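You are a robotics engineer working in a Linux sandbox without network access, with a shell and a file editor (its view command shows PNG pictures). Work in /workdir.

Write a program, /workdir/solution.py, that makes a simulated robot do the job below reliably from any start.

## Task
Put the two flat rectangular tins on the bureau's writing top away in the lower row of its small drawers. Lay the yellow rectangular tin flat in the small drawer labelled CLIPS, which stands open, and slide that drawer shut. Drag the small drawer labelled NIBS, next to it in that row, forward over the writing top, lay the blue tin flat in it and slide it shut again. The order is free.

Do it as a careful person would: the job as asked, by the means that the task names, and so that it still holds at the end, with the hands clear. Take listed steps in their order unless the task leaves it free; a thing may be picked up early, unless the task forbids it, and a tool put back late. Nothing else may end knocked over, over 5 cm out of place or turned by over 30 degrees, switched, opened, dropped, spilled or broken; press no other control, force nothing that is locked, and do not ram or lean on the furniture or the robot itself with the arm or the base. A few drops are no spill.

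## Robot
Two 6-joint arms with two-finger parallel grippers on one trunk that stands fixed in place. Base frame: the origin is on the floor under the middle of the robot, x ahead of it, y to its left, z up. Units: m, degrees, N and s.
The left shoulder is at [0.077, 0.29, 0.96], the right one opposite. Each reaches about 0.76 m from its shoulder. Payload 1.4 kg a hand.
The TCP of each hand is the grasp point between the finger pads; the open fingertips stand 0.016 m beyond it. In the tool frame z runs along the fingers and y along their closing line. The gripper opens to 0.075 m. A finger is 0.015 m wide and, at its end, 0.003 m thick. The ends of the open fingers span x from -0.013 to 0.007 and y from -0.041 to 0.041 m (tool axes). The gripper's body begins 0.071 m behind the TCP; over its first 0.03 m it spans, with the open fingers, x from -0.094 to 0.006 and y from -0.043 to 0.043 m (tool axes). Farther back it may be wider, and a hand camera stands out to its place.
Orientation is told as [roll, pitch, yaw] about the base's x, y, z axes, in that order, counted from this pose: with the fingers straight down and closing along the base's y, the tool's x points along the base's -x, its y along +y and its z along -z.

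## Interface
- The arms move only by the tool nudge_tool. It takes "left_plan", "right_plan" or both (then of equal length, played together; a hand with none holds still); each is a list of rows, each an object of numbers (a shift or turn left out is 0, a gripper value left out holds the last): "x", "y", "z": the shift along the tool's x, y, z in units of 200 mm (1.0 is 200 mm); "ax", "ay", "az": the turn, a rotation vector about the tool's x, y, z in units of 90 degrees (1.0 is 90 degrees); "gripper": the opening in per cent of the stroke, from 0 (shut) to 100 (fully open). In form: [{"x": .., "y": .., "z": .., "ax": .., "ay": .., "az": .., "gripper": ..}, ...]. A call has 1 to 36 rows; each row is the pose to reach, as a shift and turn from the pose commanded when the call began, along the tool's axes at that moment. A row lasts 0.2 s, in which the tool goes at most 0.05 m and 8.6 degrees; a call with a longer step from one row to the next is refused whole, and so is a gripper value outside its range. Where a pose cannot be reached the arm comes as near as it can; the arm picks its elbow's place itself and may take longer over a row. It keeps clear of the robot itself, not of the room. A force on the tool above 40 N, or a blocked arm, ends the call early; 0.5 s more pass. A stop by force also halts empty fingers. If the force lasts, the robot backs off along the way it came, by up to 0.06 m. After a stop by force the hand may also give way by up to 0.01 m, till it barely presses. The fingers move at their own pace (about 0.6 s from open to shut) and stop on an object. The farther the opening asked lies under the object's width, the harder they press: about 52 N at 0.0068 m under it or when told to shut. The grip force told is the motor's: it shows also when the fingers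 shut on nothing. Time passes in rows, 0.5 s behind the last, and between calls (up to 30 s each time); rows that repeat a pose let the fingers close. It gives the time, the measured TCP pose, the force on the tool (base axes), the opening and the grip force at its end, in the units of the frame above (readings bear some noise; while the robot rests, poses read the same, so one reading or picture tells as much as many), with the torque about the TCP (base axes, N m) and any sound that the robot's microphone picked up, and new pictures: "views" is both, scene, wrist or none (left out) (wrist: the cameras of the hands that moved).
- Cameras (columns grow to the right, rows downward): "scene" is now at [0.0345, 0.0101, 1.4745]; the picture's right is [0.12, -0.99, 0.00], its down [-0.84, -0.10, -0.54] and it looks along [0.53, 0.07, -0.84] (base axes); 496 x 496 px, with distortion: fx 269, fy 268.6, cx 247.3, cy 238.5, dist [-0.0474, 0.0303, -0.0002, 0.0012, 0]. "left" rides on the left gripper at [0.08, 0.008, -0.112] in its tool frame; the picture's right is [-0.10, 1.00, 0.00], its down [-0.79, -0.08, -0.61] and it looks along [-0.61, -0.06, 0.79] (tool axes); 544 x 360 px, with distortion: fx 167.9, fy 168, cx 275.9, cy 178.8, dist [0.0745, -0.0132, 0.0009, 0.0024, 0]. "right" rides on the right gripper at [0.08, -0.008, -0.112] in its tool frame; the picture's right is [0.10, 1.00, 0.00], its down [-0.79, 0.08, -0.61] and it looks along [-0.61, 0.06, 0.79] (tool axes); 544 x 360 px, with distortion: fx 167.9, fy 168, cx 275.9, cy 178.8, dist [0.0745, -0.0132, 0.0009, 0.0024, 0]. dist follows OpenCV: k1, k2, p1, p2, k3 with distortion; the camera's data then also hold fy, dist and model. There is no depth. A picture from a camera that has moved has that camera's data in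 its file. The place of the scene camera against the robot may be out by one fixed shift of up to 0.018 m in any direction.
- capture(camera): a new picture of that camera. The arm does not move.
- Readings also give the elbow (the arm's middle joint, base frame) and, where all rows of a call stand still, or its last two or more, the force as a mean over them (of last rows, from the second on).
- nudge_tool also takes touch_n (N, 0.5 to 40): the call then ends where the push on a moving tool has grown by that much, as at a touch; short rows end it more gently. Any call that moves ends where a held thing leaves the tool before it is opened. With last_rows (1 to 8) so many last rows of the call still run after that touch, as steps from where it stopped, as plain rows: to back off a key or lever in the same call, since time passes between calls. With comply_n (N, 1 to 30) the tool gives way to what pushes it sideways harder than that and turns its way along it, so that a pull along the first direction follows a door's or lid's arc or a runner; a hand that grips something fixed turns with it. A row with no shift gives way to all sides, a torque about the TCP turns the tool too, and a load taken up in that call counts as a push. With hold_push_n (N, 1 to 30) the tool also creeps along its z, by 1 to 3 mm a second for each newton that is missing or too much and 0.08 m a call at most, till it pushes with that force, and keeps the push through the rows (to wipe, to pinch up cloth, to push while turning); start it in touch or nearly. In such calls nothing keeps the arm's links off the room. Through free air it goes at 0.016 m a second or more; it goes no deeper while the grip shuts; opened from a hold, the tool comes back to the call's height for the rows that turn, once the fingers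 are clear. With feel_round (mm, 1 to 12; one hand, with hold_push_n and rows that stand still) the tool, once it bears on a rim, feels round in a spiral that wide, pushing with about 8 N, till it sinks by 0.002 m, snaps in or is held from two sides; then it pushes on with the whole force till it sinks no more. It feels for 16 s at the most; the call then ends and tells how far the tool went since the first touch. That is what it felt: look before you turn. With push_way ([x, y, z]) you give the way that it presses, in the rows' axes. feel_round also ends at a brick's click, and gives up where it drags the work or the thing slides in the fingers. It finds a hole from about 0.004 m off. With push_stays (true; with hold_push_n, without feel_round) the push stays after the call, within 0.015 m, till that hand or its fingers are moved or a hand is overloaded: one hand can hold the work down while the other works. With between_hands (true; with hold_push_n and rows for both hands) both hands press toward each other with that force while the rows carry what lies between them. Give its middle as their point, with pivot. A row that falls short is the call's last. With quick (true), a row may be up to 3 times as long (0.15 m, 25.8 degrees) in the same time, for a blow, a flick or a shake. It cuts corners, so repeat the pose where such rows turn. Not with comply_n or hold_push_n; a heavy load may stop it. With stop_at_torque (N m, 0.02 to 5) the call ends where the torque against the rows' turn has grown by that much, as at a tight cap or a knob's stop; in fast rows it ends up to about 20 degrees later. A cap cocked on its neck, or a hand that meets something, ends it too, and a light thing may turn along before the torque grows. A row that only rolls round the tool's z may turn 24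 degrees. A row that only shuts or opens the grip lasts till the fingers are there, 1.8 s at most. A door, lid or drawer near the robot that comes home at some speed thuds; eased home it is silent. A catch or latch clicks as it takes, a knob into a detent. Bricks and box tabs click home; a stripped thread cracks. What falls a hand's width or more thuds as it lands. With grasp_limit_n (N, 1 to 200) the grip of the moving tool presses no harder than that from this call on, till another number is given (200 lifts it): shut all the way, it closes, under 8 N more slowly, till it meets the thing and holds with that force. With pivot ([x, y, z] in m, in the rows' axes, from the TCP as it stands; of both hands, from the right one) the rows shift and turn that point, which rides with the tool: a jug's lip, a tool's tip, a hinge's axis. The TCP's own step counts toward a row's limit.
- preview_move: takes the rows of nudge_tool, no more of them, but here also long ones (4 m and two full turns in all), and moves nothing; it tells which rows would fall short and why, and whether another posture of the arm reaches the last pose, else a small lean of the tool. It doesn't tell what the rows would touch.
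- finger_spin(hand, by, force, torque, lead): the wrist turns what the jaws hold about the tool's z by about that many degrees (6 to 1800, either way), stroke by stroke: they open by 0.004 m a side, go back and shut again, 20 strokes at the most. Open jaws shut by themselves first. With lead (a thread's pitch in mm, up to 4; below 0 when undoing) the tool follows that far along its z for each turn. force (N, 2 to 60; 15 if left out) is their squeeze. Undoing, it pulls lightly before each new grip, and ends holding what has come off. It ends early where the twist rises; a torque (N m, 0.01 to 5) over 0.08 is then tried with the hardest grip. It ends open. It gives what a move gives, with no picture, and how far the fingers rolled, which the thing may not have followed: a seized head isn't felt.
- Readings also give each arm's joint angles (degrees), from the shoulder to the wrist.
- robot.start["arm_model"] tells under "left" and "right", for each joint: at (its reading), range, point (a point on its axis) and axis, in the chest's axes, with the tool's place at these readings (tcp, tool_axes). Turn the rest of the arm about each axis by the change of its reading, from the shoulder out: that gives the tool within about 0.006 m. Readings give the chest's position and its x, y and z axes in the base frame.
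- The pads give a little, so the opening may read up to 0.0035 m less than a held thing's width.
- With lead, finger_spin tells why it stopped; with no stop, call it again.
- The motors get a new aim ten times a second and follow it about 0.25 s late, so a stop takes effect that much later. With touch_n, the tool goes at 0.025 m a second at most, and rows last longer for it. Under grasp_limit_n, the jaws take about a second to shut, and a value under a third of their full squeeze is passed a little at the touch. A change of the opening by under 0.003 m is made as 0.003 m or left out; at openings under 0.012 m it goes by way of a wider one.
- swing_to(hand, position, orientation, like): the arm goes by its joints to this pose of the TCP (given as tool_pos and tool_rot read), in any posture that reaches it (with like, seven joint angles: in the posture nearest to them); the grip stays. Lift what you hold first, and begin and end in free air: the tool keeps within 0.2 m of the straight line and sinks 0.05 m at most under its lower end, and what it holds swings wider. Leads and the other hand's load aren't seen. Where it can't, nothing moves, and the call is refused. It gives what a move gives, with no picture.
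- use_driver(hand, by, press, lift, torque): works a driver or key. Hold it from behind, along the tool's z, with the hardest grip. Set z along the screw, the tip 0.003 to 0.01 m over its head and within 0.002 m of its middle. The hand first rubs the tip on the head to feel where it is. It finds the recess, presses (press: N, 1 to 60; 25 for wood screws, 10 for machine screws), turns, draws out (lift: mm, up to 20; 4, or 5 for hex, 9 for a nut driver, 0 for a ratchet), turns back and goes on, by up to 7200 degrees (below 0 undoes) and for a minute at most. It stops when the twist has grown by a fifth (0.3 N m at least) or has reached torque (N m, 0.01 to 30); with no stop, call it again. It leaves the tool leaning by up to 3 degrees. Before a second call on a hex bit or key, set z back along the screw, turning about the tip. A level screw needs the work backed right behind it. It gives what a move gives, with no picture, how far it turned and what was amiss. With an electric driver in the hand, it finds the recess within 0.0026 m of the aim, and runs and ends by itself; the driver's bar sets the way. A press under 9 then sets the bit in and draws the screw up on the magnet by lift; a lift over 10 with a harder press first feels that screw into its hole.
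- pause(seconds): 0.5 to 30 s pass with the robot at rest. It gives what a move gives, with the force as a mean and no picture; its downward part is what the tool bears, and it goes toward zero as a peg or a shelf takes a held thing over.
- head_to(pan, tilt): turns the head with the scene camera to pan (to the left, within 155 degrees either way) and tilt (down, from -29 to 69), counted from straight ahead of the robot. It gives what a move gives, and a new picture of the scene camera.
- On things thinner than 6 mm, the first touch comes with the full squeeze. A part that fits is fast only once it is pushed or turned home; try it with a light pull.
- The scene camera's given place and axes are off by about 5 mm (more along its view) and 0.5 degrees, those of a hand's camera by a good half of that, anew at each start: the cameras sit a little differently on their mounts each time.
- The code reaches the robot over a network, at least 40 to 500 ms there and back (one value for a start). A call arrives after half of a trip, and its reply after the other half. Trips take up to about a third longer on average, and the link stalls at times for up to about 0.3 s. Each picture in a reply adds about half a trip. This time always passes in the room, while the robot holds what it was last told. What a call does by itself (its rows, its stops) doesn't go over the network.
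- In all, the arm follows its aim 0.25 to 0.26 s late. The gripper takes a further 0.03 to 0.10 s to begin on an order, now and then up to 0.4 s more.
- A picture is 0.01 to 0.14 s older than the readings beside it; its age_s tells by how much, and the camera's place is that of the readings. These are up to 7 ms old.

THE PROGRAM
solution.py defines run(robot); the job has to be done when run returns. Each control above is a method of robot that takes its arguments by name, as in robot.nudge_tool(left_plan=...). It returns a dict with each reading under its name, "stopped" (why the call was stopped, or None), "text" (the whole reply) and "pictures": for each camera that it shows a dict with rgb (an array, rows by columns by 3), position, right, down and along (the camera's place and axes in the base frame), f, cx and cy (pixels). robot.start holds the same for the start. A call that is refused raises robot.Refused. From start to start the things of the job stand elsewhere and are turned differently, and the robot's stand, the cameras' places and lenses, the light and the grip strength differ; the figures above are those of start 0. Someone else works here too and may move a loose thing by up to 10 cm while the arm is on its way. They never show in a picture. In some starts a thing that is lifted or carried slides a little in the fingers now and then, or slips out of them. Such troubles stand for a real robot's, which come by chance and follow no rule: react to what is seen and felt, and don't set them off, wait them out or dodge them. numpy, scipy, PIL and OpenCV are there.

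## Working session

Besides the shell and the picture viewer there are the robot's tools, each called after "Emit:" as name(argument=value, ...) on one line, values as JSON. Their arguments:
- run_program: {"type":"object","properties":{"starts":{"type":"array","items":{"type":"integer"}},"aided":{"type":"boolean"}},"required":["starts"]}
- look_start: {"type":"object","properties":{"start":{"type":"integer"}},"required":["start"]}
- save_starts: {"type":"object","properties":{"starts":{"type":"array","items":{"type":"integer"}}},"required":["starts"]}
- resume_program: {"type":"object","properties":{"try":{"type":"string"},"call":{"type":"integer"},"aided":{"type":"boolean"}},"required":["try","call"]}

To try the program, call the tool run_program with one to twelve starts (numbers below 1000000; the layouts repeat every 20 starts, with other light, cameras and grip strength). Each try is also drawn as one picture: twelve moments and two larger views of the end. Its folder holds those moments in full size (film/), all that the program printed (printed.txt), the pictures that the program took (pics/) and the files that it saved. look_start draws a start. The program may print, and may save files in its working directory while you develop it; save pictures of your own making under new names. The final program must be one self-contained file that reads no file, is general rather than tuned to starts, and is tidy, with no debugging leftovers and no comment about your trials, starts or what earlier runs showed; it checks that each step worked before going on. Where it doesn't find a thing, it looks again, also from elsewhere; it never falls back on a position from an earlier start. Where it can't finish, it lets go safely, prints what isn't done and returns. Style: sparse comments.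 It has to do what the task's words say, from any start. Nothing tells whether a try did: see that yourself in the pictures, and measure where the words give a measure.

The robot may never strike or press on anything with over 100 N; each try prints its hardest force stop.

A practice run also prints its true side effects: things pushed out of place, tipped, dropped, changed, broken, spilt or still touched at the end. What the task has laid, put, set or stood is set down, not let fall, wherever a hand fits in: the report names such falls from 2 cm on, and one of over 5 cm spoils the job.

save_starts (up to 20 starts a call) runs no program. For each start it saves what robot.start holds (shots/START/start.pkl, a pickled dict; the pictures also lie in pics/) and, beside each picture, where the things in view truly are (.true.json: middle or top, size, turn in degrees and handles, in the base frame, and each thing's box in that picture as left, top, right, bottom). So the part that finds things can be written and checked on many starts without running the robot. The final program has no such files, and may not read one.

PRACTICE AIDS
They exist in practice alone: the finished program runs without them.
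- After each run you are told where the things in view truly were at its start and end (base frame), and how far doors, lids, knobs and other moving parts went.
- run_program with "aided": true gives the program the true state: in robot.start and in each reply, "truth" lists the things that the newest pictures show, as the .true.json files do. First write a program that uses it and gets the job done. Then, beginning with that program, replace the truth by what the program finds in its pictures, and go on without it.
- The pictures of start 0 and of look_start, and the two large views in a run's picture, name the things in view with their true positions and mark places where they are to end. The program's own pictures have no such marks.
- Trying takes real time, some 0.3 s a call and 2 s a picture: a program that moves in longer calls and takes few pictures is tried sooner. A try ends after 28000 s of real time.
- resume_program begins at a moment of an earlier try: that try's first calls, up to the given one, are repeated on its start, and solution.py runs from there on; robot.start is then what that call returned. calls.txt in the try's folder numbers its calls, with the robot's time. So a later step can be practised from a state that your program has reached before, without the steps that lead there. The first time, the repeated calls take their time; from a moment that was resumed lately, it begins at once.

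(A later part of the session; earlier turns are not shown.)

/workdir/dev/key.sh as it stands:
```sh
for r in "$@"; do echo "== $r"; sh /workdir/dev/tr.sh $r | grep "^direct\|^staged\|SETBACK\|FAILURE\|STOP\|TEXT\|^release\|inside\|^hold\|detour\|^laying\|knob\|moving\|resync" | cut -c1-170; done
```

Emit:
run_program(starts=[103,106,102,63,88,79,61,105])

```text
start 103: the program ran to its end; ended at 415 s after 174 calls; force stops 0; side effects: none; picture: runs/030_start103/film.png
truly, at the start (base frame, m): paper clip tin middle [0.513, 0.133, 0.782], turned -138.0 degrees; clips drawer middle [0.708, 0.086, 0.812], slid to 0.112 (shut 0.0, open 0.112); nibs drawer middle [0.82, -0.064, 0.812], slid to 0.0 (shut 0.0, open 0.112); nib tin middle [0.516, 0.013, 0.782], turned 65.0 degrees; polishing block middle [0.566, -0.315, 0.792], turned -80.0 degrees; label pad middle [0.65, 0.5, 0.807], turned 0.0 degrees
truly, at the end (base frame, m): clips drawer middle [0.82, 0.086, 0.812], slid to -0.0 (shut 0.0, open 0.112); nibs drawer middle [0.82, -0.064, 0.812], slid to -0.0 (shut 0.0, open 0.112); nib tin middle [0.84, -0.075, 0.8], turned 94.0 degrees; polishing block middle [0.566, -0.315, 0.792], turned -80.0 degrees; beeswax tin middle [0.696, -0.33, 0.787], turned -90.0 degrees
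truly, parts that move: clips drawer slides from 0 (shut) to 112 (open) mm: 112 at the start, -0 to 112 on the way, -0 at the end; nibs drawer slides from 0 (shut) to 112 (open) mm: 0 at the start, 0 to 112 on the way, -0 at the end; bills drawer slides from 0 (shut) to 112 (open) mm: 0 at the start, 0 to 0 on the way, 0 at the end; receipts drawer slides from 0 (shut) to 112 (open) mm: 0 at the start, 0 to 0 on the way, 0 at the end; top bureau drawer slides from 0 (shut) to 304 (open) mm: 0 at the start, 0 to 0 on the way, 0 at the end; recipes drawer slides from 0 (shut) to 112 (open) mm: 0 at the start, 0 to 0 on the way, 0 at the end; sealing wax drawer slides from 0 (shut) to 112 (open) mm: 0 at the start, 0 to 0 on the way, 0 at the end; middle bureau drawer slides from 0 (shut) to 304 (open) mm: 0 at the start, 0 to 0 on the way, 0 at the end

start 106: the program ran to its end; ended at 282 s after 114 calls; force stops 0; side effects: none; picture: runs/030_start106/film.png
truly, at the start (base frame, m): paper clip tin middle [0.412, -0.269, 0.782], turned -153.0 degrees; pigeon clips top [0.514, -0.463, 0.794], turned -45.0 degrees; clips drawer middle [0.491, -0.44, 0.812], slid to 0.112 (shut 0.0, open 0.112); nibs drawer middle [0.464, -0.625, 0.812], slid to 0.0 (shut 0.0, open 0.112); nib tin middle [0.231, -0.447, 0.782], turned -59.0 degrees; receipts drawer middle [0.464, -0.625, 0.897], slid to 0.0 (shut 0.0, open 0.112); bills drawer middle [0.57, -0.519, 0.897], slid to 0.0 (shut 0.0, open 0.112); top bureau drawer middle [0.295, -0.563, 0.648], slid to 0.0 (shut 0.0, open 0.304); soups tin middle [0.48, -0.652, 1.051], turned -130.0 degrees; cakes tin middle [0.571, -0.565, 1.051], turned -139.0 degrees; recipes drawer middle [0.358, -0.731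, 0.897], slid to 0.0 (shut 0.0, open 0.112); beeswax tin middle [0.188, -0.725, 0.787], turned -135.0 degrees; sealing wax drawer middle [0.358, -0.731, 0.812], slid to 0.0 (shut 0.0, open 0.112); left cookbook cupboard door middle [0.471, -0.525, 1.287], turned to 0.0 degrees (shut 0.0, open 100.0)
truly, at the end (base frame, m): paper clip tin middle [0.58, -0.525, 0.8], turned -135.0 degrees; pigeon clips top [0.593, -0.542, 0.794], turned -45.0 degrees; clips drawer middle [0.57, -0.519, 0.812], slid to -0.0 (shut 0.0, open 0.112); nibs drawer middle [0.464, -0.625, 0.812], slid to -0.0 (shut 0.0, open 0.112); nib tin middle [0.472, -0.617, 0.8], turned 35.0 degrees; bills drawer middle [0.57, -0.519, 0.897], slid to 0.0 (shut 0.0, open 0.112); cakes tin middle [0.571, -0.565, 1.051], turned -139.0 degrees; left cookbook cupboard door middle [0.471, -0.525, 1.287], turned to 0.0 degrees (shut 0.0, open 100.0); receipts drawer middle [0.464, -0.625, 0.897], slid to 0.0 (shut 0.0, open 0.112); soups tin middle [0.48, -0.652, 1.051], turned -130.0 degrees; mocha cup middle [0.563, -0.554, 1.307], turned 174.0 degrees
truly, parts that move: clips drawer slides from 0 (shut) to 112 (open) mm: 112 at the start, -0 to 112 on the way, -0 at the end; nibs drawer slides from 0 (shut) to 112 (open) mm: 0 at the start, 0 to 112 on the way, -0 at the end; receipts drawer slides from 0 (shut) to 112 (open) mm: 0 at the start, 0 to 0 on the way, 0 at the end; bills drawer slides from 0 (shut) to 112 (open) mm: 0 at the start, 0 to 0 on the way, 0 at the end; top bureau drawer slides from 0 (shut) to 304 (open) mm: 0 at the start, 0 to 0 on the way, 0 at the end; recipes drawer slides from 0 (shut) to 112 (open) mm: 0 at the start, 0 to 0 on the way, 0 at the end; sealing wax drawer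 slides from 0 (shut) to 112 (open) mm: 0 at the start, 0 to 0 on the way, 0 at the end; left cookbook cupboard door turns from 0 (shut) to 100 (open) degrees: 0 at the start, 0 to 0 on the way, 0 at the end

start 102: the program ran to its end; ended at 318 s after 144 calls; force stops 0; side effects: none; picture: runs/030_start102/film.png
truly, at the start (base frame, m): paper clip tin middle [0.532, -0.076, 0.782], turned -108.0 degrees; pigeon clips top [0.74, -0.114, 0.794], turned 0.0 degrees; clips drawer middle [0.708, -0.114, 0.812], slid to 0.112 (shut 0.0, open 0.112); nibs drawer middle [0.82, -0.264, 0.812], slid to 0.0 (shut 0.0, open 0.112); nib tin middle [0.612, -0.243, 0.782], turned -150.0 degrees; polishing block middle [0.55, -0.53, 0.792], turned -80.0 degrees
truly, at the end (base frame, m): 
truly, parts that move: clips drawer slides from 0 (shut) to 112 (open) mm: 112 at the start, 5.2 to 112 on the way, 5.2 at the end; nibs drawer slides from 0 (shut) to 112 (open) mm: 0 at the start, 0 to 0 on the way, 0 at the end; recipes drawer slides from 0 (shut) to 112 (open) mm: 0 at the start, 0 to 0 on the way, 0 at the end; receipts drawer slides from 0 (shut) to 112 (open) mm: 0 at the start, 0 to 0 on the way, 0 at the end; sealing wax drawer slides from 0 (shut) to 112 (open) mm: 0 at the start, 0 to 0 on the way, 0 at the end; coins drawer slides from 0 (shut) to 112 (open) mm: 0 at the start, 0 to 0 on the way, 0 at the end; top bureau drawer slides from 0 (shut) to 304 (open) mm: 0 at the start, 0 to 0 on the way, 0 at the end; spare keys drawer slides from 0 (shut) to 112 (open) mm: 0 at the start, 0 to 0 on the way, 0 at the end

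start 63: the program ran to its end; ended at 428 s after 173 calls; force stops 0; side effects: none; picture: runs/030_start63/film.png
truly, at the start (base frame, m): paper clip tin middle [0.513, 0.133, 0.782], turned -138.0 degrees; clips drawer middle [0.708, 0.086, 0.812], slid to 0.112 (shut 0.0, open 0.112); nibs drawer middle [0.82, -0.064, 0.812], slid to 0.0 (shut 0.0, open 0.112); nib tin middle [0.516, 0.013, 0.782], turned 65.0 degrees; polishing block middle [0.566, -0.315, 0.792], turned -80.0 degrees; label pad middle [0.65, 0.5, 0.807], turned 0.0 degrees
truly, at the end (base frame, m): clips drawer middle [0.82, 0.086, 0.812], slid to -0.0 (shut 0.0, open 0.112); nibs drawer middle [0.82, -0.064, 0.812], slid to -0.0 (shut 0.0, open 0.112); nib tin middle [0.829, -0.075, 0.8], turned 101.0 degrees; polishing block middle [0.566, -0.315, 0.792], turned -80.0 degrees; beeswax tin middle [0.696, -0.33, 0.787], turned -90.0 degrees
truly, parts that move: clips drawer slides from 0 (shut) to 112 (open) mm: 112 at the start, -0 to 112 on the way, -0 at the end; nibs drawer slides from 0 (shut) to 112 (open) mm: 0 at the start, 0 to 112 on the way, -0 at the end; bills drawer slides from 0 (shut) to 112 (open) mm: 0 at the start, 0 to 0 on the way, 0 at the end; receipts drawer slides from 0 (shut) to 112 (open) mm: 0 at the start, 0 to 0 on the way, 0 at the end; top bureau drawer slides from 0 (shut) to 304 (open) mm: 0 at the start, 0 to 0 on the way, 0 at the end; left cookbook cupboard door turns from 0 (shut) to 100 (open) degrees: 0 at the start, 0 to 0 on the way, 0 at the end; recipes drawer slides from 0 (shut) to 112 (open) mm: 0 at the start, 0 to 0 on the way, 0 at the end; sealing wax drawer slides from 0 (shut) to 112 (open) mm: 0 at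 the start, 0 to 0 on the way, 0 at the end

start 88: the program ran to its end; ended at 417 s after 159 calls; force stops 0; side effects: none; picture: runs/030_start88/film.png
truly, at the start (base frame, m): paper clip tin middle [0.572, -0.406, 0.782], turned -164.0 degrees; clips drawer middle [0.686, -0.508, 0.812], slid to 0.112 (shut 0.0, open 0.112); nibs drawer middle [0.536, -0.62, 0.812], slid to 0.0 (shut 0.0, open 0.112); nib tin middle [0.538, -0.322, 0.782], turned 115.0 degrees; polishing block middle [0.27, -0.403, 0.792], turned -170.0 degrees; beeswax tin middle [0.27, -0.496, 0.787], turned 180.0 degrees; coins drawer middle [0.236, -0.62, 0.897], slid to 0.0 (shut 0.0, open 0.112); bread tin middle [0.266, -0.652, 1.051], turned 167.0 degrees; recipes drawer middle [0.386, -0.62, 0.897], slid to 0.0 (shut 0.0, open 0.112); spare keys drawer middle [0.236, -0.62, 0.812], slid to 0.0 (shut 0.0, open 0.112); jams tin middle [0.392, -0.651, 1.051], turned 178.0 degrees; right cookbook cupboard door middle [0.308, -0.554, 1.287], turned to 0.0 degrees (shut 0.0, open 100.0); sealing wax drawer middle [0.386, -0.62, 0.812], slid to 0.0 (shut 0.0, open 0.112); top bureau drawer middle [0.46, -0.457, 0.648], slid to 0.0 (shut 0.0, open 0.304); receipts drawer middle [0.536, -0.62, 0.897], slid to 0.0 (shut 0.0, open 0.112)
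truly, at the end (base frame, m): paper clip tin middle [0.689, -0.627, 0.8], turned -160.0 degrees; clips drawer middle [0.686, -0.62, 0.812], slid to -0.0 (shut 0.0, open 0.112); nibs drawer middle [0.536, -0.62, 0.812], slid to -0.0 (shut 0.0, open 0.112); nib tin middle [0.544, -0.631, 0.8], turned -2.0 degrees; polishing block middle [0.27, -0.403, 0.792], turned -170.0 degrees; beeswax tin middle [0.27, -0.496, 0.787], turned 180.0 degrees; recipes drawer middle [0.386, -0.62, 0.897], slid to 0.0 (shut 0.0, open 0.112); jams tin middle [0.392, -0.651, 1.051], turned 178.0 degrees; bread tin middle [0.266, -0.652, 1.051], turned 167.0 degrees; right cookbook cupboard door middle [0.308, -0.554, 1.287], turned to 0.0 degrees (shut 0.0, open 100.0); sealing wax drawer middle [0.386, -0.62, 0.812], slid to 0.0 (shut 0.0, open 0.112); receipts drawer middle [0.536, -0.62, 0.897], slid to 0.0 (shut 0.0, open 0.112); top bureau drawer middle [0.46, -0.457, 0.648], slid to 0.0 (shut 0.0, open 0.304)
truly, parts that move: clips drawer slides from 0 (shut) to 112 (open) mm: 112 at the start, -0 to 112 on the way, -0 at the end; nibs drawer slides from 0 (shut) to 112 (open) mm: 0 at the start, 0 to 111.7 on the way, -0 at the end; coins drawer slides from 0 (shut) to 112 (open) mm: 0 at the start, 0 to 0 on the way, 0 at the end; recipes drawer slides from 0 (shut) to 112 (open) mm: 0 at the start, 0 to 0 on the way, 0 at the end; spare keys drawer slides from 0 (shut) to 112 (open) mm: 0 at the start, 0 to 0 on the way, 0 at the end; right cookbook cupboard door turns from 0 (shut) to 100 (open) degrees: 0 at the start, 0 to 0 on the way, 0 at the end; sealing wax drawer slides from 0 (shut) to 112 (open) mm: 0 at the start, 0 to 0 on the way, 0 at the end; top bureau drawer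 slides from 0 (shut) to 304 (open) mm: 0 at the start, 0 to 0 on the way, 0 at the end

start 79: the program ran to its end; ended at 472 s after 239 calls; force stops 0; side effects: none; picture: runs/030_start79/film.png
truly, at the start (base frame, m): paper clip tin middle [0.694, -0.299, 0.782], turned -165.0 degrees; pigeon clips top [0.686, -0.44, 0.794], turned -90.0 degrees; clips drawer middle [0.686, -0.408, 0.812], slid to 0.112 (shut 0.0, open 0.112); nibs drawer middle [0.536, -0.52, 0.812], slid to 0.0 (shut 0.0, open 0.112); nib tin middle [0.594, -0.275, 0.782], turned -153.0 degrees; polishing block middle [0.332, -0.266, 0.792], turned -170.0 degrees; beeswax tin middle [0.27, -0.396, 0.787], turned 180.0 degrees; bread tin middle [0.266, -0.552, 1.051], turned 167.0 degrees; coins drawer middle [0.236, -0.52, 0.897], slid to 0.0 (shut 0.0, open 0.112); recipes drawer middle [0.386, -0.52, 0.897], slid to 0.0 (shut 0.0, open 0.112); jams tin middle [0.392, -0.551, 1.051], turned 178.0 degrees; spare keys drawer middle [0.236, -0.52, 0.812], slid to 0.0 (shut 0.0, open 0.112); right cookbook cupboard door middle [0.308, -0.454, 1.287], turned to 0.0 degrees (shut 0.0, open 100.0); sealing wax drawer middle [0.386, -0.52, 0.812], slid to 0.0 (shut 0.0, open 0.112); receipts drawer middle [0.536, -0.52, 0.897], slid to 0.0 (shut 0.0, open 0.112); mocha cup middle [0.341, -0.536, 1.307], turned 129.0 degrees
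truly, at the end (base frame, m): clips drawer middle [0.686, -0.52, 0.812], slid to -0.0 (shut 0.0, open 0.112); nibs drawer middle [0.536, -0.52, 0.812], slid to -0.0 (shut 0.0, open 0.112); polishing block middle [0.332, -0.266, 0.792], turned -170.0 degrees; beeswax tin middle [0.27, -0.396, 0.787], turned 180.0 degrees; recipes drawer middle [0.386, -0.52, 0.897], slid to 0.0 (shut 0.0, open 0.112); jams tin middle [0.392, -0.551, 1.051], turned 178.0 degrees; bread tin middle [0.266, -0.552, 1.051], turned 167.0 degrees; coins drawer middle [0.236, -0.52, 0.897], slid to 0.0 (shut 0.0, open 0.112); sealing wax drawer middle [0.386, -0.52, 0.812], slid to 0.0 (shut 0.0, open 0.112); spare keys drawer middle [0.236, -0.52, 0.812], slid to 0.0 (shut 0.0, open 0.112); right cookbook cupboard door middle [0.308, -0.454, 1.287], turned to 0.0 degrees (shut 0.0, open 100.0); receipts drawer middle [0.536, -0.52, 0.897], slid to 0.0 (shut 0.0, open 0.112); mocha cup middle [0.341, -0.536, 1.307], turned 129.0 degrees; top bureau drawer middle [0.46, -0.357, 0.648], slid to 0.0 (shut 0.0, open 0.304); mocha cup middle [0.447, -0.54, 1.307], turned 130.0 degrees; cakes tin middle [0.654, -0.553, 1.051], turned 176.0 degrees
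truly, parts that move: clips drawer slides from 0 (shut) to 112 (open) mm: 112 at the start, -0 to 112 on the way, -0 at the end; nibs drawer slides from 0 (shut) to 112 (open) mm: 0 at the start, 0 to 112 on the way, -0 at the end; coins drawer slides from 0 (shut) to 112 (open) mm: 0 at the start, 0 to 0 on the way, 0 at the end; recipes drawer slides from 0 (shut) to 112 (open) mm: 0 at the start, 0 to 0 on the way, 0 at the end; spare keys drawer slides from 0 (shut) to 112 (open) mm: 0 at the start, 0 to 0 on the way, 0 at the end; right cookbook cupboard door turns from 0 (shut) to 100 (open) degrees: 0 at the start, 0 to 0 on the way, 0 at the end; sealing wax drawer slides from 0 (shut) to 112 (open) mm: 0 at the start, 0 to 0 on the way, 0 at the end; receipts drawer slides from 0 (shut) to 112 (open) mm: 0 at the start, 0 to 0 on the way, 0 at the end

start 61: the program ran to its end; ended at 292 s after 113 calls; force stops 0; side effects: none; picture: runs/030_start61/film.png
truly, at the start (base frame, m): paper clip tin middle [0.404, -0.317, 0.782], turned 58.0 degrees; clips drawer middle [0.526, -0.475, 0.812], slid to 0.112 (shut 0.0, open 0.112); nibs drawer middle [0.499, -0.661, 0.812], slid to 0.0 (shut 0.0, open 0.112); nib tin middle [0.307, -0.492, 0.782], turned -166.0 degrees; polishing block middle [0.158, -0.642, 0.792], turned -125.0 degrees; receipts drawer middle [0.499, -0.661, 0.897], slid to 0.0 (shut 0.0, open 0.112); bills drawer middle [0.605, -0.554, 0.897], slid to 0.0 (shut 0.0, open 0.112); top bureau drawer middle [0.33, -0.599, 0.648], slid to 0.0 (shut 0.0, open 0.304); cakes tin middle [0.606, -0.6, 1.051], turned -139.0 degrees; soups tin middle [0.515, -0.687, 1.051], turned -130.0 degrees; recipes drawer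 middle [0.393, -0.767, 0.897], slid to 0.0 (shut 0.0, open 0.112)
truly, at the end (base frame, m): paper clip tin middle [0.608, -0.565, 0.8], turned 45.0 degrees; pigeon clips top [0.628, -0.577, 0.794], turned -45.0 degrees; clips drawer middle [0.605, -0.554, 0.812], slid to -0.0 (shut 0.0, open 0.112); nibs drawer middle [0.499, -0.661, 0.812], slid to -0.0 (shut 0.0, open 0.112); nib tin middle [0.507, -0.665, 0.8], turned -134.0 degrees; bills drawer middle [0.605, -0.554, 0.897], slid to 0.0 (shut 0.0, open 0.112); left cookbook cupboard door middle [0.506, -0.56, 1.287], turned to 0.0 degrees (shut 0.0, open 100.0); cakes tin middle [0.606, -0.6, 1.051], turned -139.0 degrees; receipts drawer middle [0.499, -0.661, 0.897], slid to 0.0 (shut 0.0, open 0.112); soups tin middle [0.515, -0.687, 1.051], turned -130.0 degrees
truly, parts that move: clips drawer slides from 0 (shut) to 112 (open) mm: 112 at the start, -0 to 112 on the way, -0 at the end; nibs drawer slides from 0 (shut) to 112 (open) mm: 0 at the start, 0 to 112 on the way, -0 at the end; receipts drawer slides from 0 (shut) to 112 (open) mm: 0 at the start, 0 to 0 on the way, 0 at the end; bills drawer slides from 0 (shut) to 112 (open) mm: 0 at the start, 0 to 0 on the way, 0 at the end; top bureau drawer slides from 0 (shut) to 304 (open) mm: 0 at the start, 0 to 0 on the way, 0 at the end; recipes drawer slides from 0 (shut) to 112 (open) mm: 0 at the start, 0 to 0 on the way, 0 at the end; left cookbook cupboard door turns from 0 (shut) to 100 (open) degrees: 0 at the start, 0 to 0 on the way, 0 at the end; sealing wax drawer slides from 0 (shut) to 112 (open) mm: 0 at the start, 0 to 0 on the way, 0 at the end

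start 105: the program ran to its end; ended at 307 s after 129 calls; force stops 0; side effects: none; picture: runs/030_start105/film.png
truly, at the start (base frame, m): paper clip tin middle [0.491, 0.087, 0.782], turned -141.0 degrees; pigeon clips top [0.69, 0.036, 0.794], turned 0.0 degrees; clips drawer middle [0.658, 0.036, 0.812], slid to 0.112 (shut 0.0, open 0.112); nibs drawer middle [0.77, -0.114, 0.812], slid to 0.0 (shut 0.0, open 0.112); nib tin middle [0.548, -0.047, 0.782], turned -156.0 degrees; label pad middle [0.6, 0.45, 0.807], turned 0.0 degrees; polishing block middle [0.516, -0.311, 0.792], turned -80.0 degrees; sideboard right drawer middle [0.642, 0.59, 0.705], slid to 0.0 (shut 0.0, open 0.256); top bureau drawer middle [0.607, -0.19, 0.648], slid to 0.0 (shut 0.0, open 0.304)
truly, at the end (base frame, m): clips drawer middle [0.77, 0.036, 0.812], slid to -0.0 (shut 0.0, open 0.112); nibs drawer middle [0.77, -0.114, 0.812], slid to -0.0 (shut 0.0, open 0.112); nib tin middle [0.781, -0.114, 0.8], turned 90.0 degrees; polishing block middle [0.516, -0.311, 0.792], turned -80.0 degrees; label pad middle [0.6, 0.45, 0.807], turned 0.0 degrees; beeswax tin middle [0.646, -0.38, 0.787], turned -90.0 degrees
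truly, parts that move: clips drawer slides from 0 (shut) to 112 (open) mm: 112 at the start, -0 to 112 on the way, -0 at the end; nibs drawer slides from 0 (shut) to 112 (open) mm: 0 at the start, 0 to 111.5 on the way, -0 at the end; sideboard right drawer slides from 0 (shut) to 256 (open) mm: 0 at the start, 0 to 0 on the way, 0 at the end; top bureau drawer slides from 0 (shut) to 304 (open) mm: 0 at the start, 0 to 0 on the way, 0 at the end; bills drawer slides from 0 (shut) to 112 (open) mm: 0 at the start, 0 to 0 on the way, 0 at the end; receipts drawer slides from 0 (shut) to 112 (open) mm: 0 at the start, 0 to 0 on the way, 0 at the end; left cookbook cupboard door turns from 0 (shut) to 100 (open) degrees: 0 at the start, 0 to 0 on the way, 0 at the end; recipes drawer slides from 0 (shut) to 112 (open) mm: 0 at the start, 0 to 0 on the way, 0 at the end
```

```bash
cd /workdir; cat runs/030_start102/printed.txt; cut -c1-170 runs/030_start102/trace.txt | grep -v "^  [lr] t" | head -150; cat dev/k2.sh; sh dev/k2.sh 030
```

```text
bureau [ 762.6 -254.7] 0.1 8
  fix 156/162 moves tip by [-4.  10.4 -4. ]
  CLIPS 111.7
  look 1 at [-222.3 -117.   988.7]
    fit [ -73.5 -262.8] [100.  59.  -0.]
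    fit [ -75.4 -263.4] [100.  58.  -0.]
    fit [-233.3  185.6] [27. 94. inf]
    fit [-1. 61.] [0. 0. 0.]
    fit [-210.3  264.7] [ 0.  0. inf]
    fit [ -71.5 -259.8] [100.  66.  -0.]
    found yellow [0.0, 0.0, 0.26, 0.0, 0.0, 0.0]
  spot yellow None
    fit [-152.    21.5] [100.  90.  25.]
    found blue [0.9]
  spot blue (array([-152. ,   21.5]), np.float64(-60.4))
  fix 126/136 moves tip by [ 1.9 -2.7  1.1]
  look 2 at [-275.7   56.4  937.2]
    fit [ -75.5 -260.2] [100.  60.  -2.]
    fit [ -75.2 -260.8] [100.  59.  -2.]
    fit [-232.7  186.9] [100.  92.  53.]
    fit [ -59.3 -275.3] [100.  58.   0.]
    fit [-213. -251.] [0. 0. 0.]
    fit [-232.4  187.8] [100.  91.  53.]
    found yellow [0.0, 0.0, 0.92, 0.0, 0.0, 0.91]
  spot yellow (array([-232.7,  186.9]), np.float64(-18.5))
    fit [-152.7   21.1] [100.  81.  21.]
  spot blue (array([-152.7,   21.1]), np.float64(-60.6))
direct yellow 12.9 right (0, np.float64(30.0), np.float64(0.013)) False
  fix 78/79 moves tip by [ 0.2 -1.3 -0.2]
  look 3 at [-244.   189.5  835. ]
    fit [-232.7  188. ] [100.  91.  61.]
  spot yellow (array([-232.7,  188. ]), np.float64(-18.0))
  fix 72/85 moves tip by [0.  1.4 0. ]
  look 4 at [-231.9  190.5  814.1]
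    fit [-231.8  187.4] [100.  89.  58.]
  spot yellow (array([-231.8,  187.4]), np.float64(-19.6))
  fix 64/74 moves tip by [0.8 0.2 0.4]
  look 5 at [-218.8  184.8  793.1]
    fit [-230.   187.9] [100.  90.  57.]
  spot yellow (array([-230. ,  187.9]), np.float64(-17.5))
  gripped 0.0432
  held [-0.2  0.1  2.8 -1.9] 0.9 0.9 0.92
  fix 87/90 moves tip by [-0.9 -0.1 -1.1]
  look 6 at [-221.9  182.1  808.5]
laying [-27.  141.6 827.2] 11.3
  STOP stopped in row 14 (right hand): the held thing left the tool; the commanded pose is now the measured one
  resync
  synced [ 0.   0.1 -0.2]
SETBACK the tin slipped out of the fingers
  fix 142/147 moves tip by [0.1 1.1 0.8]
  look 7 at [-208.2   -1.8  951.5]
    fit [-196.2  199.3] [100.  92.  -3.]
    fit [ -50.9 -258.3] [54. 81. -1.]
    fit [ -48.1 -259.4] [59. 84. -1.]
    fit [ -47.5 -260.8] [58. 82. -1.]
    fit [-196.1  199.2] [100.  93.  -3.]
    fit [-1. 61.] [0. 0. 0.]
    found yellow [0.92, 0.0, 0.0, 0.0, 0.93, 0.0]
  spot yellow (array([-196.1,  199.2]), np.float64(90.6))
    fit [-152.1   21.4] [100.  86.  23.]
  spot blue (array([-152.1,   21.4]), np.float64(-62.5))
direct yellow 15.7 right (0, np.float64(40.0), np.float64(0.013)) False
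  fix 24/24 moves tip by [ 2.6 -5.  -1.7]
  CLIPS 111.8
  look 8 at [-190.2  171.1  834.5]
    fit [-196.9  197.2] [100.  68.  16.]
  spot yellow (array([-196.9,  197.2]), np.float64(90.3))
  fix 18/18 moves tip by [0.9 0.5 0.1]
  CLIPS 112.1
  look 9 at [-195.9  190.4  812.2]
    fit [-193.3  198.6] [100.  61.  46.]
  spot yellow (array([-193.3,  198.6]), np.float64(86.5))
  look 10 at [-191.7  207.4  793.2]
    fit [-197.9  200.3] [96. 61. 51.]
    fit [-198.7  200.2] [94. 59. 46.]
    fit [-110.7  268.4] [41. 81.  2.]
    found yellow [0.58, 0.56, 0.0]
  spot yellow (array([-197.9,  200.3]), np.float64(94.6))
  gripped 0.0435
  held [  9.3  -1.   12.  -20. ] 0.86 0.6 0.82
  look 11 at [-201.5  207.5  810.1]
laying [-46.9 131.7 838.6] 16.5
  held [ -3.6  -0.1 -11.3  15.9] 0.95 0.78 0.92
  fix 106/106 moves tip by [-2.7  5.9 -0.9]
  CLIPS 112.0
  NIBS 0.2
  look 12 at [-86.2 132.3 911.6]
  held [-3.3 -0.1 -8.7 11.9] 0.94 0.79 0.92
  fix 75/75 moves tip by [ 0.8 -3.7 -0.9]
  CLIPS 112.0
  NIBS 0.2
  look 13 at [-48.6 139.  887.8]
release [-1.   0.4  1. ] [-50.5 131.2 818.5]
  fix 69/78 moves tip by [-0.1  1.   1. ]
  NIBS -0.1
  look 14 at [-114.3   13.5 1029.1]
  inside False
  fix 36/48 moves tip by [ 1.2 -1.8 -0.1]
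  look 15 at [-112.7  104.7  978.1]
  inside True
hold [(array([-0. ,  0. , 21.2, -2.9, 84.2]), 16.9, 'right')]
  fix 67/70 moves tip by [0.3 1.5 1.5]
  CLIPS 111.5
  look 16 at [-149.1  105.1  847.9]
  STOP stopped in row 7 (right hand): the force on the tool changed by as much as was asked; the commanded pose now lies on the row's line, as far along as t
  resync
  synced [-0.1  0.5  0. ]
  fix 36/37 moves tip by [-0.3  0.2 -1.9]
  CLIPS 0.1
  look 17 at [-51.6 104.5 841.2]
  fix 156/164 moves tip by [-0.   2.1  0.7]
  look 18 at [-210.2   -3.1  950.8]
    fit [-152.7   21.5] [100.  89.  27.]
    found blue [0.89]
  spot blue (array([-152.7,   21.5]), np.float64(-61.7))
hold [(array([0.3, 4.3, 3.7]), 6.1, 'right')]
direct blue 3.1 right (1, np.float64(40.0), np.float64(-0.015)) True
staged 0.9 right (0, np.float64(30.0), np.float64(-0.007000000000000001)) (array([-200.,   90.]), -60)
  fix 61/75 moves tip by [ 1.7 -2.2  0.1]
  look 19 at [-165.7   48.8  836.3]
    fit [-152.3   20.1] [100.  86.  26.]
  spot blue (array([-152.3,   20.1]), np.float64(-60.5))
  fix 28/41 moves tip by [-0.5  2.6 -0. ]
  look 20 at [-161.1   39.4  813.2]
    fit [-152.2   20.4] [100.  88.  25.]
  spot blue (array([-152.2,   20.4]), np.float64(-61.1))
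  look 21 at [-157.1   28.6  791.7]
    fit [-152.1   20.1] [100.  88.  23.]
  spot blue (array([-152.1,   20.1]), np.float64(-58.9))
  gripped 0.0435
  held [ 1.2  0.2 -0.2 -3.9] 0.79 0.89 0.93
  fix 40/46 moves tip by [-0.1  0.  -0.2]
  look 22 at [-153.7   27.6  821. ]
  held [-0.3 -0.3  2.5 -3.1] 0.79 0.88 0.93
  fix 30/37 moves tip by [ 0.2 -3.  -0.3]
  look 23 at [-205.1   93.7  810.5]
  fix 65/75 moves tip by [ 0.4 -0.6 -0.2]
  look 24 at [-216.8  115.6  827.2]
    fit [-200.8   87.5] [100.  89.  26.]
  spot blue (array([-200.8,   87.5]), np.float64(-60.4))
hold [(array([-1.2,  4.2,  2.1]), 5.8, 'right')]
direct blue 0.9 right (0, np.float64(40.0), np.float64(0.013)) False
  fix 98/103 moves tip by [-1.2  4.5 -0.2]
  CLIPS -0.1
  look 25 at [-57.7   7.5 828.8]
  fix 89/91 moves tip by [ 0.3  0.2 -0.1]
  CLIPS 0.1
  look 26 at [-39.1   1.3 820.5]
  knob 0.0214
  STOP stopped in row 7 (right hand): the force on the tool changed by as much as was asked; the commanded pose now lies on the row's line, as far along as t
for r in "$@"; do for d in /workdir/runs/$r*; do b=$(basename $d); cat $d/printed.txt; sh /workdir/dev/key.sh $b | grep -v "resync\|^hold\|changed by as much\|thud\|knob 0.02\|inside True" | sed 's/; the commanded.*//; s/stopped in //; s/[()]//g' | cut -c1-110 | uniq | tr '\n' '|'; echo; done; done
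== 030_start102|direct yellow 12.9 right 0, 30.0, 0.013 False|laying [-27. 141.6 827.2] 11.3| STOP row 14 right hand: the held thing left the tool|SETBACK the tin slipped out of the fingers|direct yellow 15.7 right 0, 40.0, 0.013 False|laying [-46.9 131.7 838.6] 16.5|release [-1. 0.4 1. ] [-50.5 131.2 818.5]| inside False|direct blue 3.1 right 1, 40.0, -0.015 True|staged 0.9 right 0, 30.0, -0.007 [-200., 90.], -60|direct blue 0.9 right 0, 40.0, 0.013 False|laying [-33.4 -7.9 813.5] 2.1|release [0.6 0.7 2.1] [-39.9 -7.2 805.2]|
== 030_start103|direct yellow 23.0 left 0, 10.0, 0.013 False|laying [-43.2 169.3 845.3] 24.2|laying [-45.3 165.6 846.9] 25.9|release [-1.3 1. -1.2] [-48.1 165.1 825.8]| still moving|direct blue 29.7 right 0, 35.0, 0.013 True|staged 29.7 left 0, 20.0, -0.007 [-230., 115.], 15|direct blue 29.7 right 0, 35.0, 0.013 False|staged 29.7 left 0, 20.0, -0.007 [-230., 115.], 15|direct blue 28.3 right 0, 30.0, 0.013 False|staged 21.1 right 0, 25.0, -0.007 [-230., -85.], -30|direct blue 21.1 right 0, 10.0, 0.013 False|laying [-39.6 -13.5 840.7] 19.4|release [0.1 -0.2 1.6] [-46.4 -13.6 821.9]| inside False|
== 030_start105|direct yellow -0.5 left 0, 40.0, 0.013 False|laying [-29.6 157.8 820.7] 8.0|release [-0.4 -0.9 0.8] [-34.8 156.8 809.8]| still moving|direct blue 0.4 right 1, 40.0, 0.005 True|staged 1.1 left 0, 30.0, -0.007 [-200., 90.], -75|direct blue 1.1 right 2, 40.0, 0.013 False|laying [-36.3 -0.1 812.2] 1.6|release [-0.7 0.7 1.6] [-44.4 0.6 804.2]|
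== 030_start106|direct yellow 1.1 right 0, 40.0, 0.013 False|laying [-36.5 151.8 812.3] 1.3|release [-1. -0.3 -0.2] [-44.6 151.6 802.1]|direct blue 3.7 right 0, 35.0, 0.013 True|staged 1.7 right 0, 5.0, -0.007 [-185., -85.], 90|direct blue 1.1 right 2, 40.0, 0.013 False|laying [-46.2 11.3 833.9] 8.7|release [-0.3 1. 0.7] [-49. 12.9 810.4]|
== 030_start61|direct yellow 1.1 right 0, 40.0, 0.013 False|laying [-36.7 143.7 815.2] 1.3|release [-0.8 0. 0.9] [-45.8 143.7 803.2]|direct blue 1.1 right 0, 40.0, 0.013 True|staged 1.1 right 0, 5.0, -0.007 [-200., -85.], -45|direct blue 1.1 right 0, 40.0, 0.013 False|laying [-37.4 2.3 813.6] 1.1|release [-0.8 -0.2 -0.1] [-46.3 2.2 802.1]|
== 030_start63|direct yellow 20.1 left 0, 10.0, 0.013 False| STOP row 7 left hand: the held thing left the tool|SETBACK the tin slipped out of the fingers|direct yellow 20.1 left 0, 10.0, 0.013 False|SETBACK the tin lies elsewhere now|direct yellow 28.2 left 0, 40.0, 0.013 False|staged 22.8 left 0, 30.0, -0.007 [-230., 165.], -15|laying [-44.2 171.9 846.8] 34.3|release [2.5 -1.4 1.1] [-46.3 170.5 836.3]|direct blue 16.7 right 0, 25.0, 0.013 True|staged 25.5 left 0, 20.0, -0.007 [-230., 115.], 15| STOP row 8 left hand: the held thing left the tool|SETBACK the tin slipped out of the fingers|direct blue 16.7 right 0, 25.0, 0.013 True|staged 25.5 left 0, 20.0, -0.007 [-230., 115.], 15|direct blue 25.3 right 0, 30.0, 0.013 False|laying [-40.5 -18.6 840.6] 24.7|laying [-43.3 -13.7 841.2] 21.3|release [-1.1 0.6 -0.9] [-52. -12.8 821.5]| inside False|
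== 030_start79|direct yellow inf None None False|staged inf None None False|direct yellow inf None None True|staged 16.2 right 1, 35.0, -0.005 [-170., -35.], -30|direct yellow 16.2 right 2, 10.0, 0.013 False|laying [-40.5 148.3 838.2] 20.3|release [2.3 0.7 1. ] [-45.7 150.5 822.2]| inside False|direct blue 1.1 right 0, 40.0, 0.013 True|staged 1.1 right 0, 15.0, -0.007 [-200., -85.], 15|direct blue 1.1 right 0, 40.0, 0.013 False|laying [-36.9 0.7 812.4] 1.2|release [-0.3 0.5 2.2] [-45. 1.3 804.4]|
== 030_start88|direct yellow 21.8 right 0, 30.0, 0.013 False|laying [-43.3 154.7 837.4] 23.3|release [0.7 -0.5 -6. ] [-51.4 154.3 818.3]|direct blue 1.1 right 2, 40.0, 0.013 True|staged 1.1 right 2, 5.0, -0.007 [-230., -85.], -15|direct blue 1.1 right 2, 40.0, 0.013 False|laying [-36.7 5.1 812.7] 1.3|release [0.9 1.9 2.4] [-44.3 7.1 804.6]|
```

```bash
cd /workdir; cut -c1-170 runs/030_start102/trace.txt | sed -n '/look 26/,$p'; ls runs/030_start102 runs/030_start102/film; tail -5 runs/030_start102/calls.txt | cut -c1-200
```

```text
  look 26 at [-39.1   1.3 820.5]
  r t195 at [-22.4   0.5 809. ] err [1.6 0.4 3.2] q [ 5. 69. 52.  2. 99.  0.] dq [ 0.  -0.1 -0.3 -0.   0.  -0.1] -+-+-- F [-8.8, -0.3, 0.7] gap 0.0426
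  r t196 at [-24.   -0.4 806.2] err [-0.  -0.5  0.5] q [ 5. 69. 52.  2. 99.  0.] dq [-0.1 -0.1  0.   0.  -0.2 -0.1] 000000 F [-3.5, -0.8, 1.4] gap 0.0426
  knob 0.0214
  r t201 at [-38.1   2.8 806.9] err [7.1 2.7 1.1] q [ 6. 64. 64. -6. 99.  0.] dq [ 0.1  0.9 -0.8 -2.1 -0.3 -0.1] +-+-++ F [11.3, 0.3, -4.1] gap 0.0214
  r t204 at [-64.8   2.7 806.3] err [1.6 2.6 0.6] q [  6.  58.  75. -10.  99.   1.] dq [ 0.1  0.1  0.  -0.7 -0.3  0. ] +-+-++ F [9.9, 0.4, -4.1] gap 0.0214
  r t207 at [-87.8   0.7 806.3] err [-0.2  0.6  0.5] q [  6.  54.  83. -13.  99.   1.] dq [-0.1 -0.1  0.1  0.1 -0.5 -0. ] +-+-++ F [12.4, 1.3, -6.6] gap 0.0214
  r t209 at [-110.1    1.5  805.9] err [-1.3  1.3  0.1] q [  6.  50.  91. -17.  99.   1.] dq [ 0.  -0.2  0.3  0.1 -0.4  0. ] +-+-++ F [9.7, 0.4, -4.2] gap 0.0214
  r t212 at [-129.3    1.2  805.6] err [ 0.7  1.1 -0.2] q [  6.  46.  98. -20.  99.   1.] dq [-0.   0.1 -0.5  0.5 -0.5 -0. ] +-+-++ F [10.0, -0.4, -4.4] gap 0.0214
  STOP stopped in row 7 (right hand): the force on the tool changed by as much as was asked; the commanded pose now lies on the row's line, as far along as t
  resync
  synced [ 0.   0.3 -0. ]
  r t214 at [-134.6    2.6  804.9] err [0. 0. 0.] q [  6.  46. 100. -22.  99.   1.] dq [0. 0. 0. 0. 0. 0.] 000000 F [-0.9, 0.6, -1.0] gap 0.0214
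  r t220 at [-163.4    1.6  822.7] err [ 0.1 -0.2 -2.7] q [  7.  38. 108. -22. 101.   1.] dq [-0.   0.4 -0.4  0.4  0.1 -0. ] +-+-++ F [4.4, -0.4, -2.4] gap 0.0423
  fix 107/113 moves tip by [ 0.1 -2.4  0.2]
  look 27 at [-163.3   -0.7  822.9]
  r t224 at [-128.1  -34.9 1004.3] err [0.8 0.3 2.4] q [  8.  31.  77.  17. 110. -32.] dq [ 0.1 -0.1 -0.1 -0.3  0.1 -0.1] ++-+++ F [-4.9, -1.3, -1.1] gap 0.075
  fix 86/91 moves tip by [-0.2  0.   0.6]
  CLIPS -0.4
  NIBS 110.3
  look 28 at [-128.3  -34.8 1004.9]
direct blue 0.9 right (0, np.float64(40.0), np.float64(0.013)) False
  r t230 at [-211.6  109.7  836.2] err [1.8 0.1 3.5] q [ 26.  58.  53.  63. 132.  82.] dq [-0.1 -0.6  0.3 -0.5 -0.1 -0.3] ++-+++ F [-2.1, -2.3, 0.6] gap 0.066
  fix 93/110 moves tip by [ 1.6 -0.7 -0.1]
  NIBS 110.7
  look 29 at [-209.9  109.   836.1]
    fit [-199.7   88.1] [100.  89.  23.]
  spot blue (array([-199.7,   88.1]), np.float64(-61.4))
  r t233 at [-201.8   96.1  814. ] err [1.3 1.9 3.3] q [ 24.  60.  55.  59. 131.  80.] dq [ 0.1 -0.4  0.  -0.3 -0.1 -0.2] -++--- F [-0.5, 1.1, 1.9] gap 0.066
  r t235 at [-205.2   93.   807.3] err [-2.  -1.2 -3.5] q [ 24.  60.  56.  59. 132.  80.] dq [-0.  -0.   0.8 -0.5 -0.  -0.2] 000000 F [-0.2, 0.7, 0.5] gap 0.066
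  r t236 at [-203.1   93.1  810. ] err [ 0.1 -1.1 -0.8] q [ 24.  61.  55.  59. 131.  80.] dq [-0.1  0.2 -0.2  0.2 -0.1 -0.2] 000000 F [-3.1, -1.1, 1.3] gap 0.066
  fix 74/75 moves tip by [-0.7  2.3 -0.1]
  NIBS 110.8
  look 30 at [-203.8   95.4  809.9]
    fit [-199.5   87.6] [100.  89.  20.]
  spot blue (array([-199.5,   87.6]), np.float64(-59.9))
  r t239 at [-194.6   80.1  795.6] err [ 1.  -0.5  2.9] q [ 22.  61.  56.  55. 132.  78.] dq [-0.1 -0.1 -0.4  0.4  0.1 -0.1] -++-0- F [-1.7, -0.2, 0.7] gap 0.066
  r t240 at [-194.8   80.1  793.3] err [ 0.8 -0.5  0.6] q [ 22.  61.  57.  54. 132.  78.] dq [-0.   0.  -0.1 -0.   0.1 -0. ] 000000 F [-0.1, 0.3, 1.0] gap 0.066
  fix 59/67 moves tip by [0.1 0.  0.4]
  NIBS 110.6
  look 31 at [-194.7   80.1  793.7]
    fit [-198.9   87.4] [100.  80.  27.]
  spot blue (array([-198.9,   87.4]), np.float64(-59.9))
  gripped 0.0432
  r t245 at [-196.7   79.6  809. ] err [-1.8 -0.6 -4.6] q [ 22.  60.  55.  57. 131.  78.] dq [-0.   0.5  0.   0.1 -0.1  0. ] 0--+00 F [0.5, -0.4, -1.8] gap 0.0432
  held [  8.7  -0.1   9.6 -17.7] 0.85 0.76 0.94
  fix 59/62 moves tip by [-0.6  0.  -0.7]
  NIBS 110.9
  look 32 at [-197.3   79.6  808.3]
laying [-33.4  -7.9 813.5] 2.1
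  r t253 at [-61.2  -6.5 900.7] err [-2.2 -0.3 -0.8] q [ 4. 52. 61. 14. 95.  1.] dq [ 0.1 -0.1  0.   0.7  0.5 -0. ] -++-+- F [-2.1, 0.0, 2.2] gap 0.0432
  held [ 0.7 -0.6  2.2 -3.2] 0.86 0.93 0.98
  fix 144/144 moves tip by [-1.4  1.4 -0.4]
  CLIPS 0.3
  look 33 at [-62.6  -5.1 900.3]
  r t255 at [-60.2  -7.3 899.4] err [-1.3 -1.1 -2.1] q [ 4. 52. 61. 12. 95.  1.] dq [-0.1 -0.   0.4  0.   0.   0.2] 000000 F [-4.3, -0.2, 0.5] gap 0.0432
  r t258 at [-49.9  -4.4 859.3] err [-1.6  0.7  0.2] q [ 4. 56. 65.  2. 95.  1.] dq [ 0.1 -0.  -0.5  1.3  0.1 -0.1] +++-+- F [-0.7, -0.3, 0.9] gap 0.0432
  held [0. 0. 0. 0.] 0.0 0.0 0.0
  fix 80/82 moves tip by [ 0.3 -2.7 -0.3]
  NIBS 110.2
  look 34 at [-49.6  -7.1 859. ]
  r t263 at [-32.7  -7.3 815.6] err [0.6 0.7 2.1] q [ 4. 75. 31. 27. 94.  1.] dq [-0.  -0.3  0.4 -0.3 -0.3  0.2] -+-+-+ F [-3.7, 0.4, 0.1] gap 0.0432
release [0.6 0.7 2.1] [-39.9  -7.2 805.2]
  r t270 at [-48.7  -6.1 854.3] err [-0.4 -1.  -4.7] q [ 4. 57. 65.  1. 95.  1.] dq [-0.   0.6 -0.5  0.5  0.3 -0.1] +-+-+- F [6.0, 0.4, -1.4] gap 0.0534
  r t273 at [-58.   -7.4 900.9] err [ 0.9 -1.2 -0.6] q [ 4. 53. 60. 13. 95.  1.] dq [-0.1  0.3 -0.5  0.3 -0.1  0.1] ---+-+ F [0.3, -0.8, -2.5] gap 0.0534
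  r t279 at [-103.7   25.6  989.6] err [ 1.2 -0.8  2.5] q [ 4. 39. 64. 32. 95. 81.] dq [-0.1 -0.  -0.3 -0.1  0.1 -0.2] ++-+++ F [-6.1, -0.4, -2.0] gap 0.075
  fix 122/133 moves tip by [0.6 0.2 1.3]
  NIBS 110.1
  look 35 at [-103.2   25.8  990.9]
  inside True
hold [(array([-0. ,  0. , 22.6,  0. , 83. ]), 15.3, 'right')]
  r t286 at [-147.4  -22.5  848.6] err [0.8 0.2 1.6] q [ -3.  53. 120. -77.  88.  81.] dq [ 0.  -0.1 -0.2  0.1 -0.1  0.2] ++---+ F [-1.7, 0.1, 2.4] gap 0.0
  fix 58/61 moves tip by [ 0.2 -0.1  0.5]
  look 36 at [-147.3  -22.6  849. ]
  r t288 at [-124.5  -24.2  849.7] err [-1.8 -1.5  2.7] q [ -3.  55. 114. -73.  88.  81.] dq [-0.2 -0.3  0.6 -0.9 -0.1 -0.1] ++-++- F [-7.6, -1.2, 3.5] gap 0.0
  r t291 at [-97.3 -24.1 849.7] err [-0.3 -1.4  2.6] q [ -3.  57. 106. -67.  88.  81.] dq [-0.3 -0.2  0.1 -0.4 -0.5 -0.1] ++-+++ F [-8.2, -1.0, 2.9] gap 0.0
  r t294 at [-69.8 -23.7 850.1] err [ 1.6 -1.   3.1] q [ -3.  61.  98. -62.  89.  81.] dq [-0.1  0.  -0.3 -0.2  0.  -0.2] ++-+++ F [-9.9, -1.8, 3.3] gap 0.0
  r t296 at [-45.1 -23.6 850.1] err [ 0.7 -0.9  3. ] q [ -3.  64.  90. -57.  89.  81.] dq [ 0.  -0.3  0.  -0.   0.4 -0.1] ++-+++ F [-9.2, -1.2, 4.0] gap 0.0
  r t299 at [-19.  -23.1 850.3] err [ 1.2 -0.4  3.3] q [ -2.  68.  80. -51.  89.  81.] dq [ 0.1 -0.1 -0.1 -0.2  0.4  0.3] ++-+-+ F [-9.2, -1.4, 3.8] gap 0.0
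  STOP stopped in row 7 (right hand): the force on the tool changed by as much as was asked; the commanded pose now lies on the row's line, as far along as t
  resync
  synced [-0.1 -0.5  0. ]
  r t301 at [-15.7 -24.3 851.1] err [0. 0. 0.] q [ -3.  69.  78. -51.  89.  81.] dq [0. 0. 0. 0. 0. 0.] 000000 F [-0.9, -0.1, -0.2] gap 0.0
  r t306 at [-51.8 -22.9 843.4] err [-0.6 -0.2 -3.6] q [ -3.  64.  91. -58.  89.  81.] dq [-0.   0.3 -0.   0.   0.  -0.1] 0-+-0- F [4.1, -0.4, -2.8] gap 0.0
  fix 29/29 moves tip by [-0.4  0.9 -2. ]
  look 37 at [-52.2 -22.  841.4]
  r t311 at [ -80.1   18.1 1008.4] err [ 0.1 -1.8 -3.3] q [ 2. 35. 76.  3. 88. 47.] dq [-0.1  0.1  0.5 -0.6  0.2 -0. ] +--++- F [0.3, -0.4, -1.5] gap 0.0
  fix 113/130 moves tip by [-0.1 -1.3 -0.2]
  NIBS 0.1
  look 38 at [ -79.9   16.7 1009.8]
  r t318 at [-435.7  -36.7 1022.9] err [ 1.1 -1.8  3.2] q [ -0. -45. 140.  25.  91.   0.] dq [-0.1 -0.1 -0.3 -0.2  0.6  0.2] --+++- F [2.8, 0.6, 1.9] gap 0.075
runs/030_start102:
calls.txt
film
film.png
look01.pkl
look02.pkl
look03.pkl
look04.pkl
look05.pkl
look06.pkl
look07.pkl
look08.pkl
look09.pkl
look10.pkl
look11.pkl
look12.pkl
look13.pkl
look14.pkl
look15.pkl
look16.pkl
look17.pkl
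look18.pkl
look19.pkl
look20.pkl
look21.pkl
look22.pkl
look23.pkl
look24.pkl
look25.pkl
look26.pkl
look27.pkl
look28.pkl
look29.pkl
look30.pkl
look31.pkl
look32.pkl
look33.pkl
look34.pkl
look35.pkl
look36.pkl
look37.pkl
look38.pkl
pics
printed.txt
solution.py
trace.txt

runs/030_start102/film:
00_0s.png
01_15s.png
02_33s.png
03_52s.png
04_70s.png
05_94s.png
06_129s.png
07_159s.png
08_189s.png
09_230s.png
10_273s.png
11_318s.png
140 306.6 s capture
141 311.4 s nudge_tool
142 312.7 s nudge_tool
143 312.9 s capture
144 317.9 s nudge_tool
```

View /workdir/runs/030_start102/film.png

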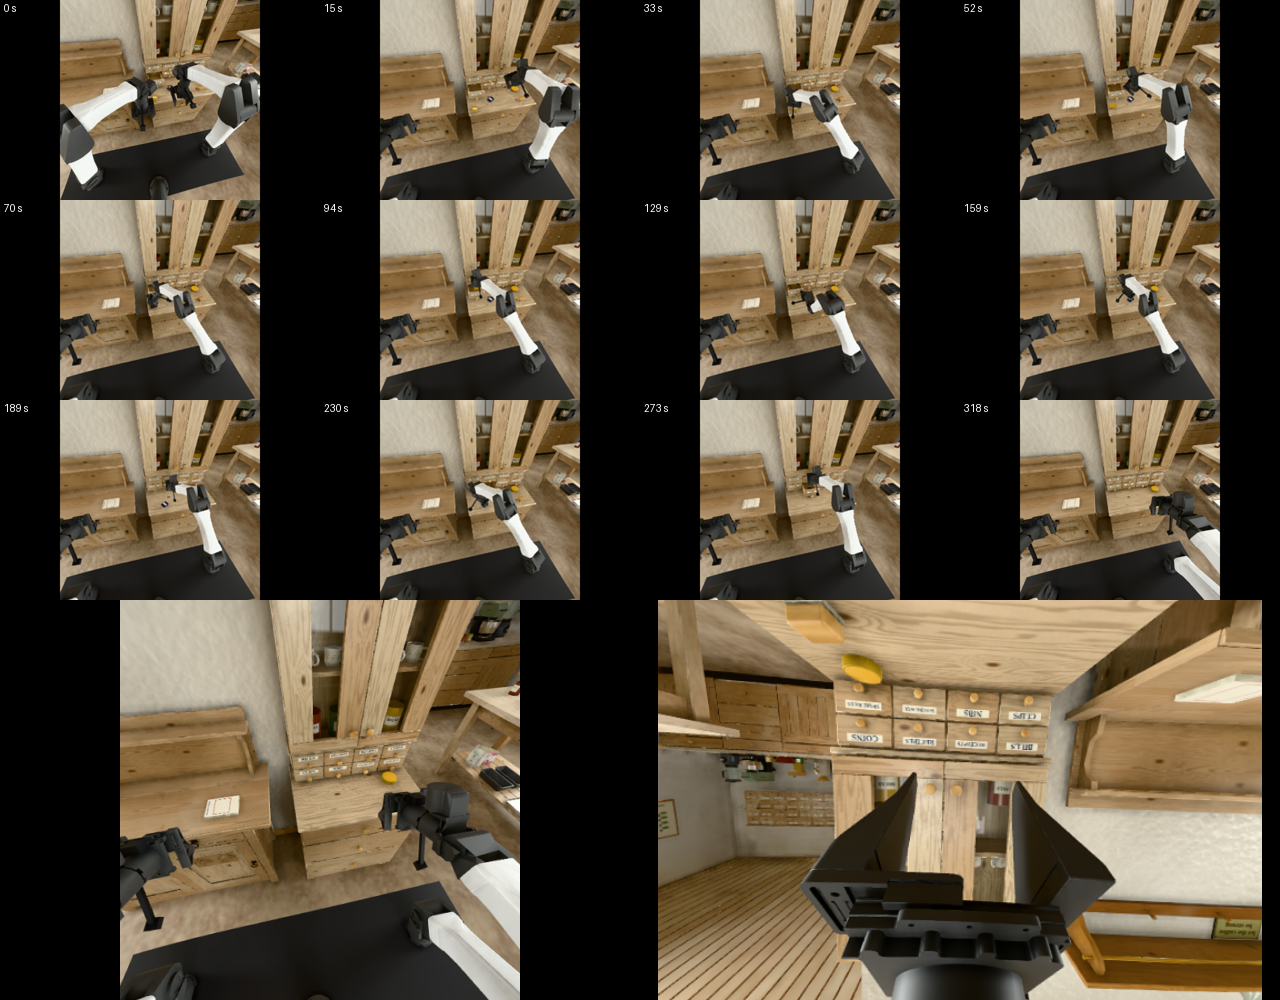

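```bash
cd /workdir/dev; python3 rep.py 030_start102 2 15 28 35 38
```

```text
(no output)
```

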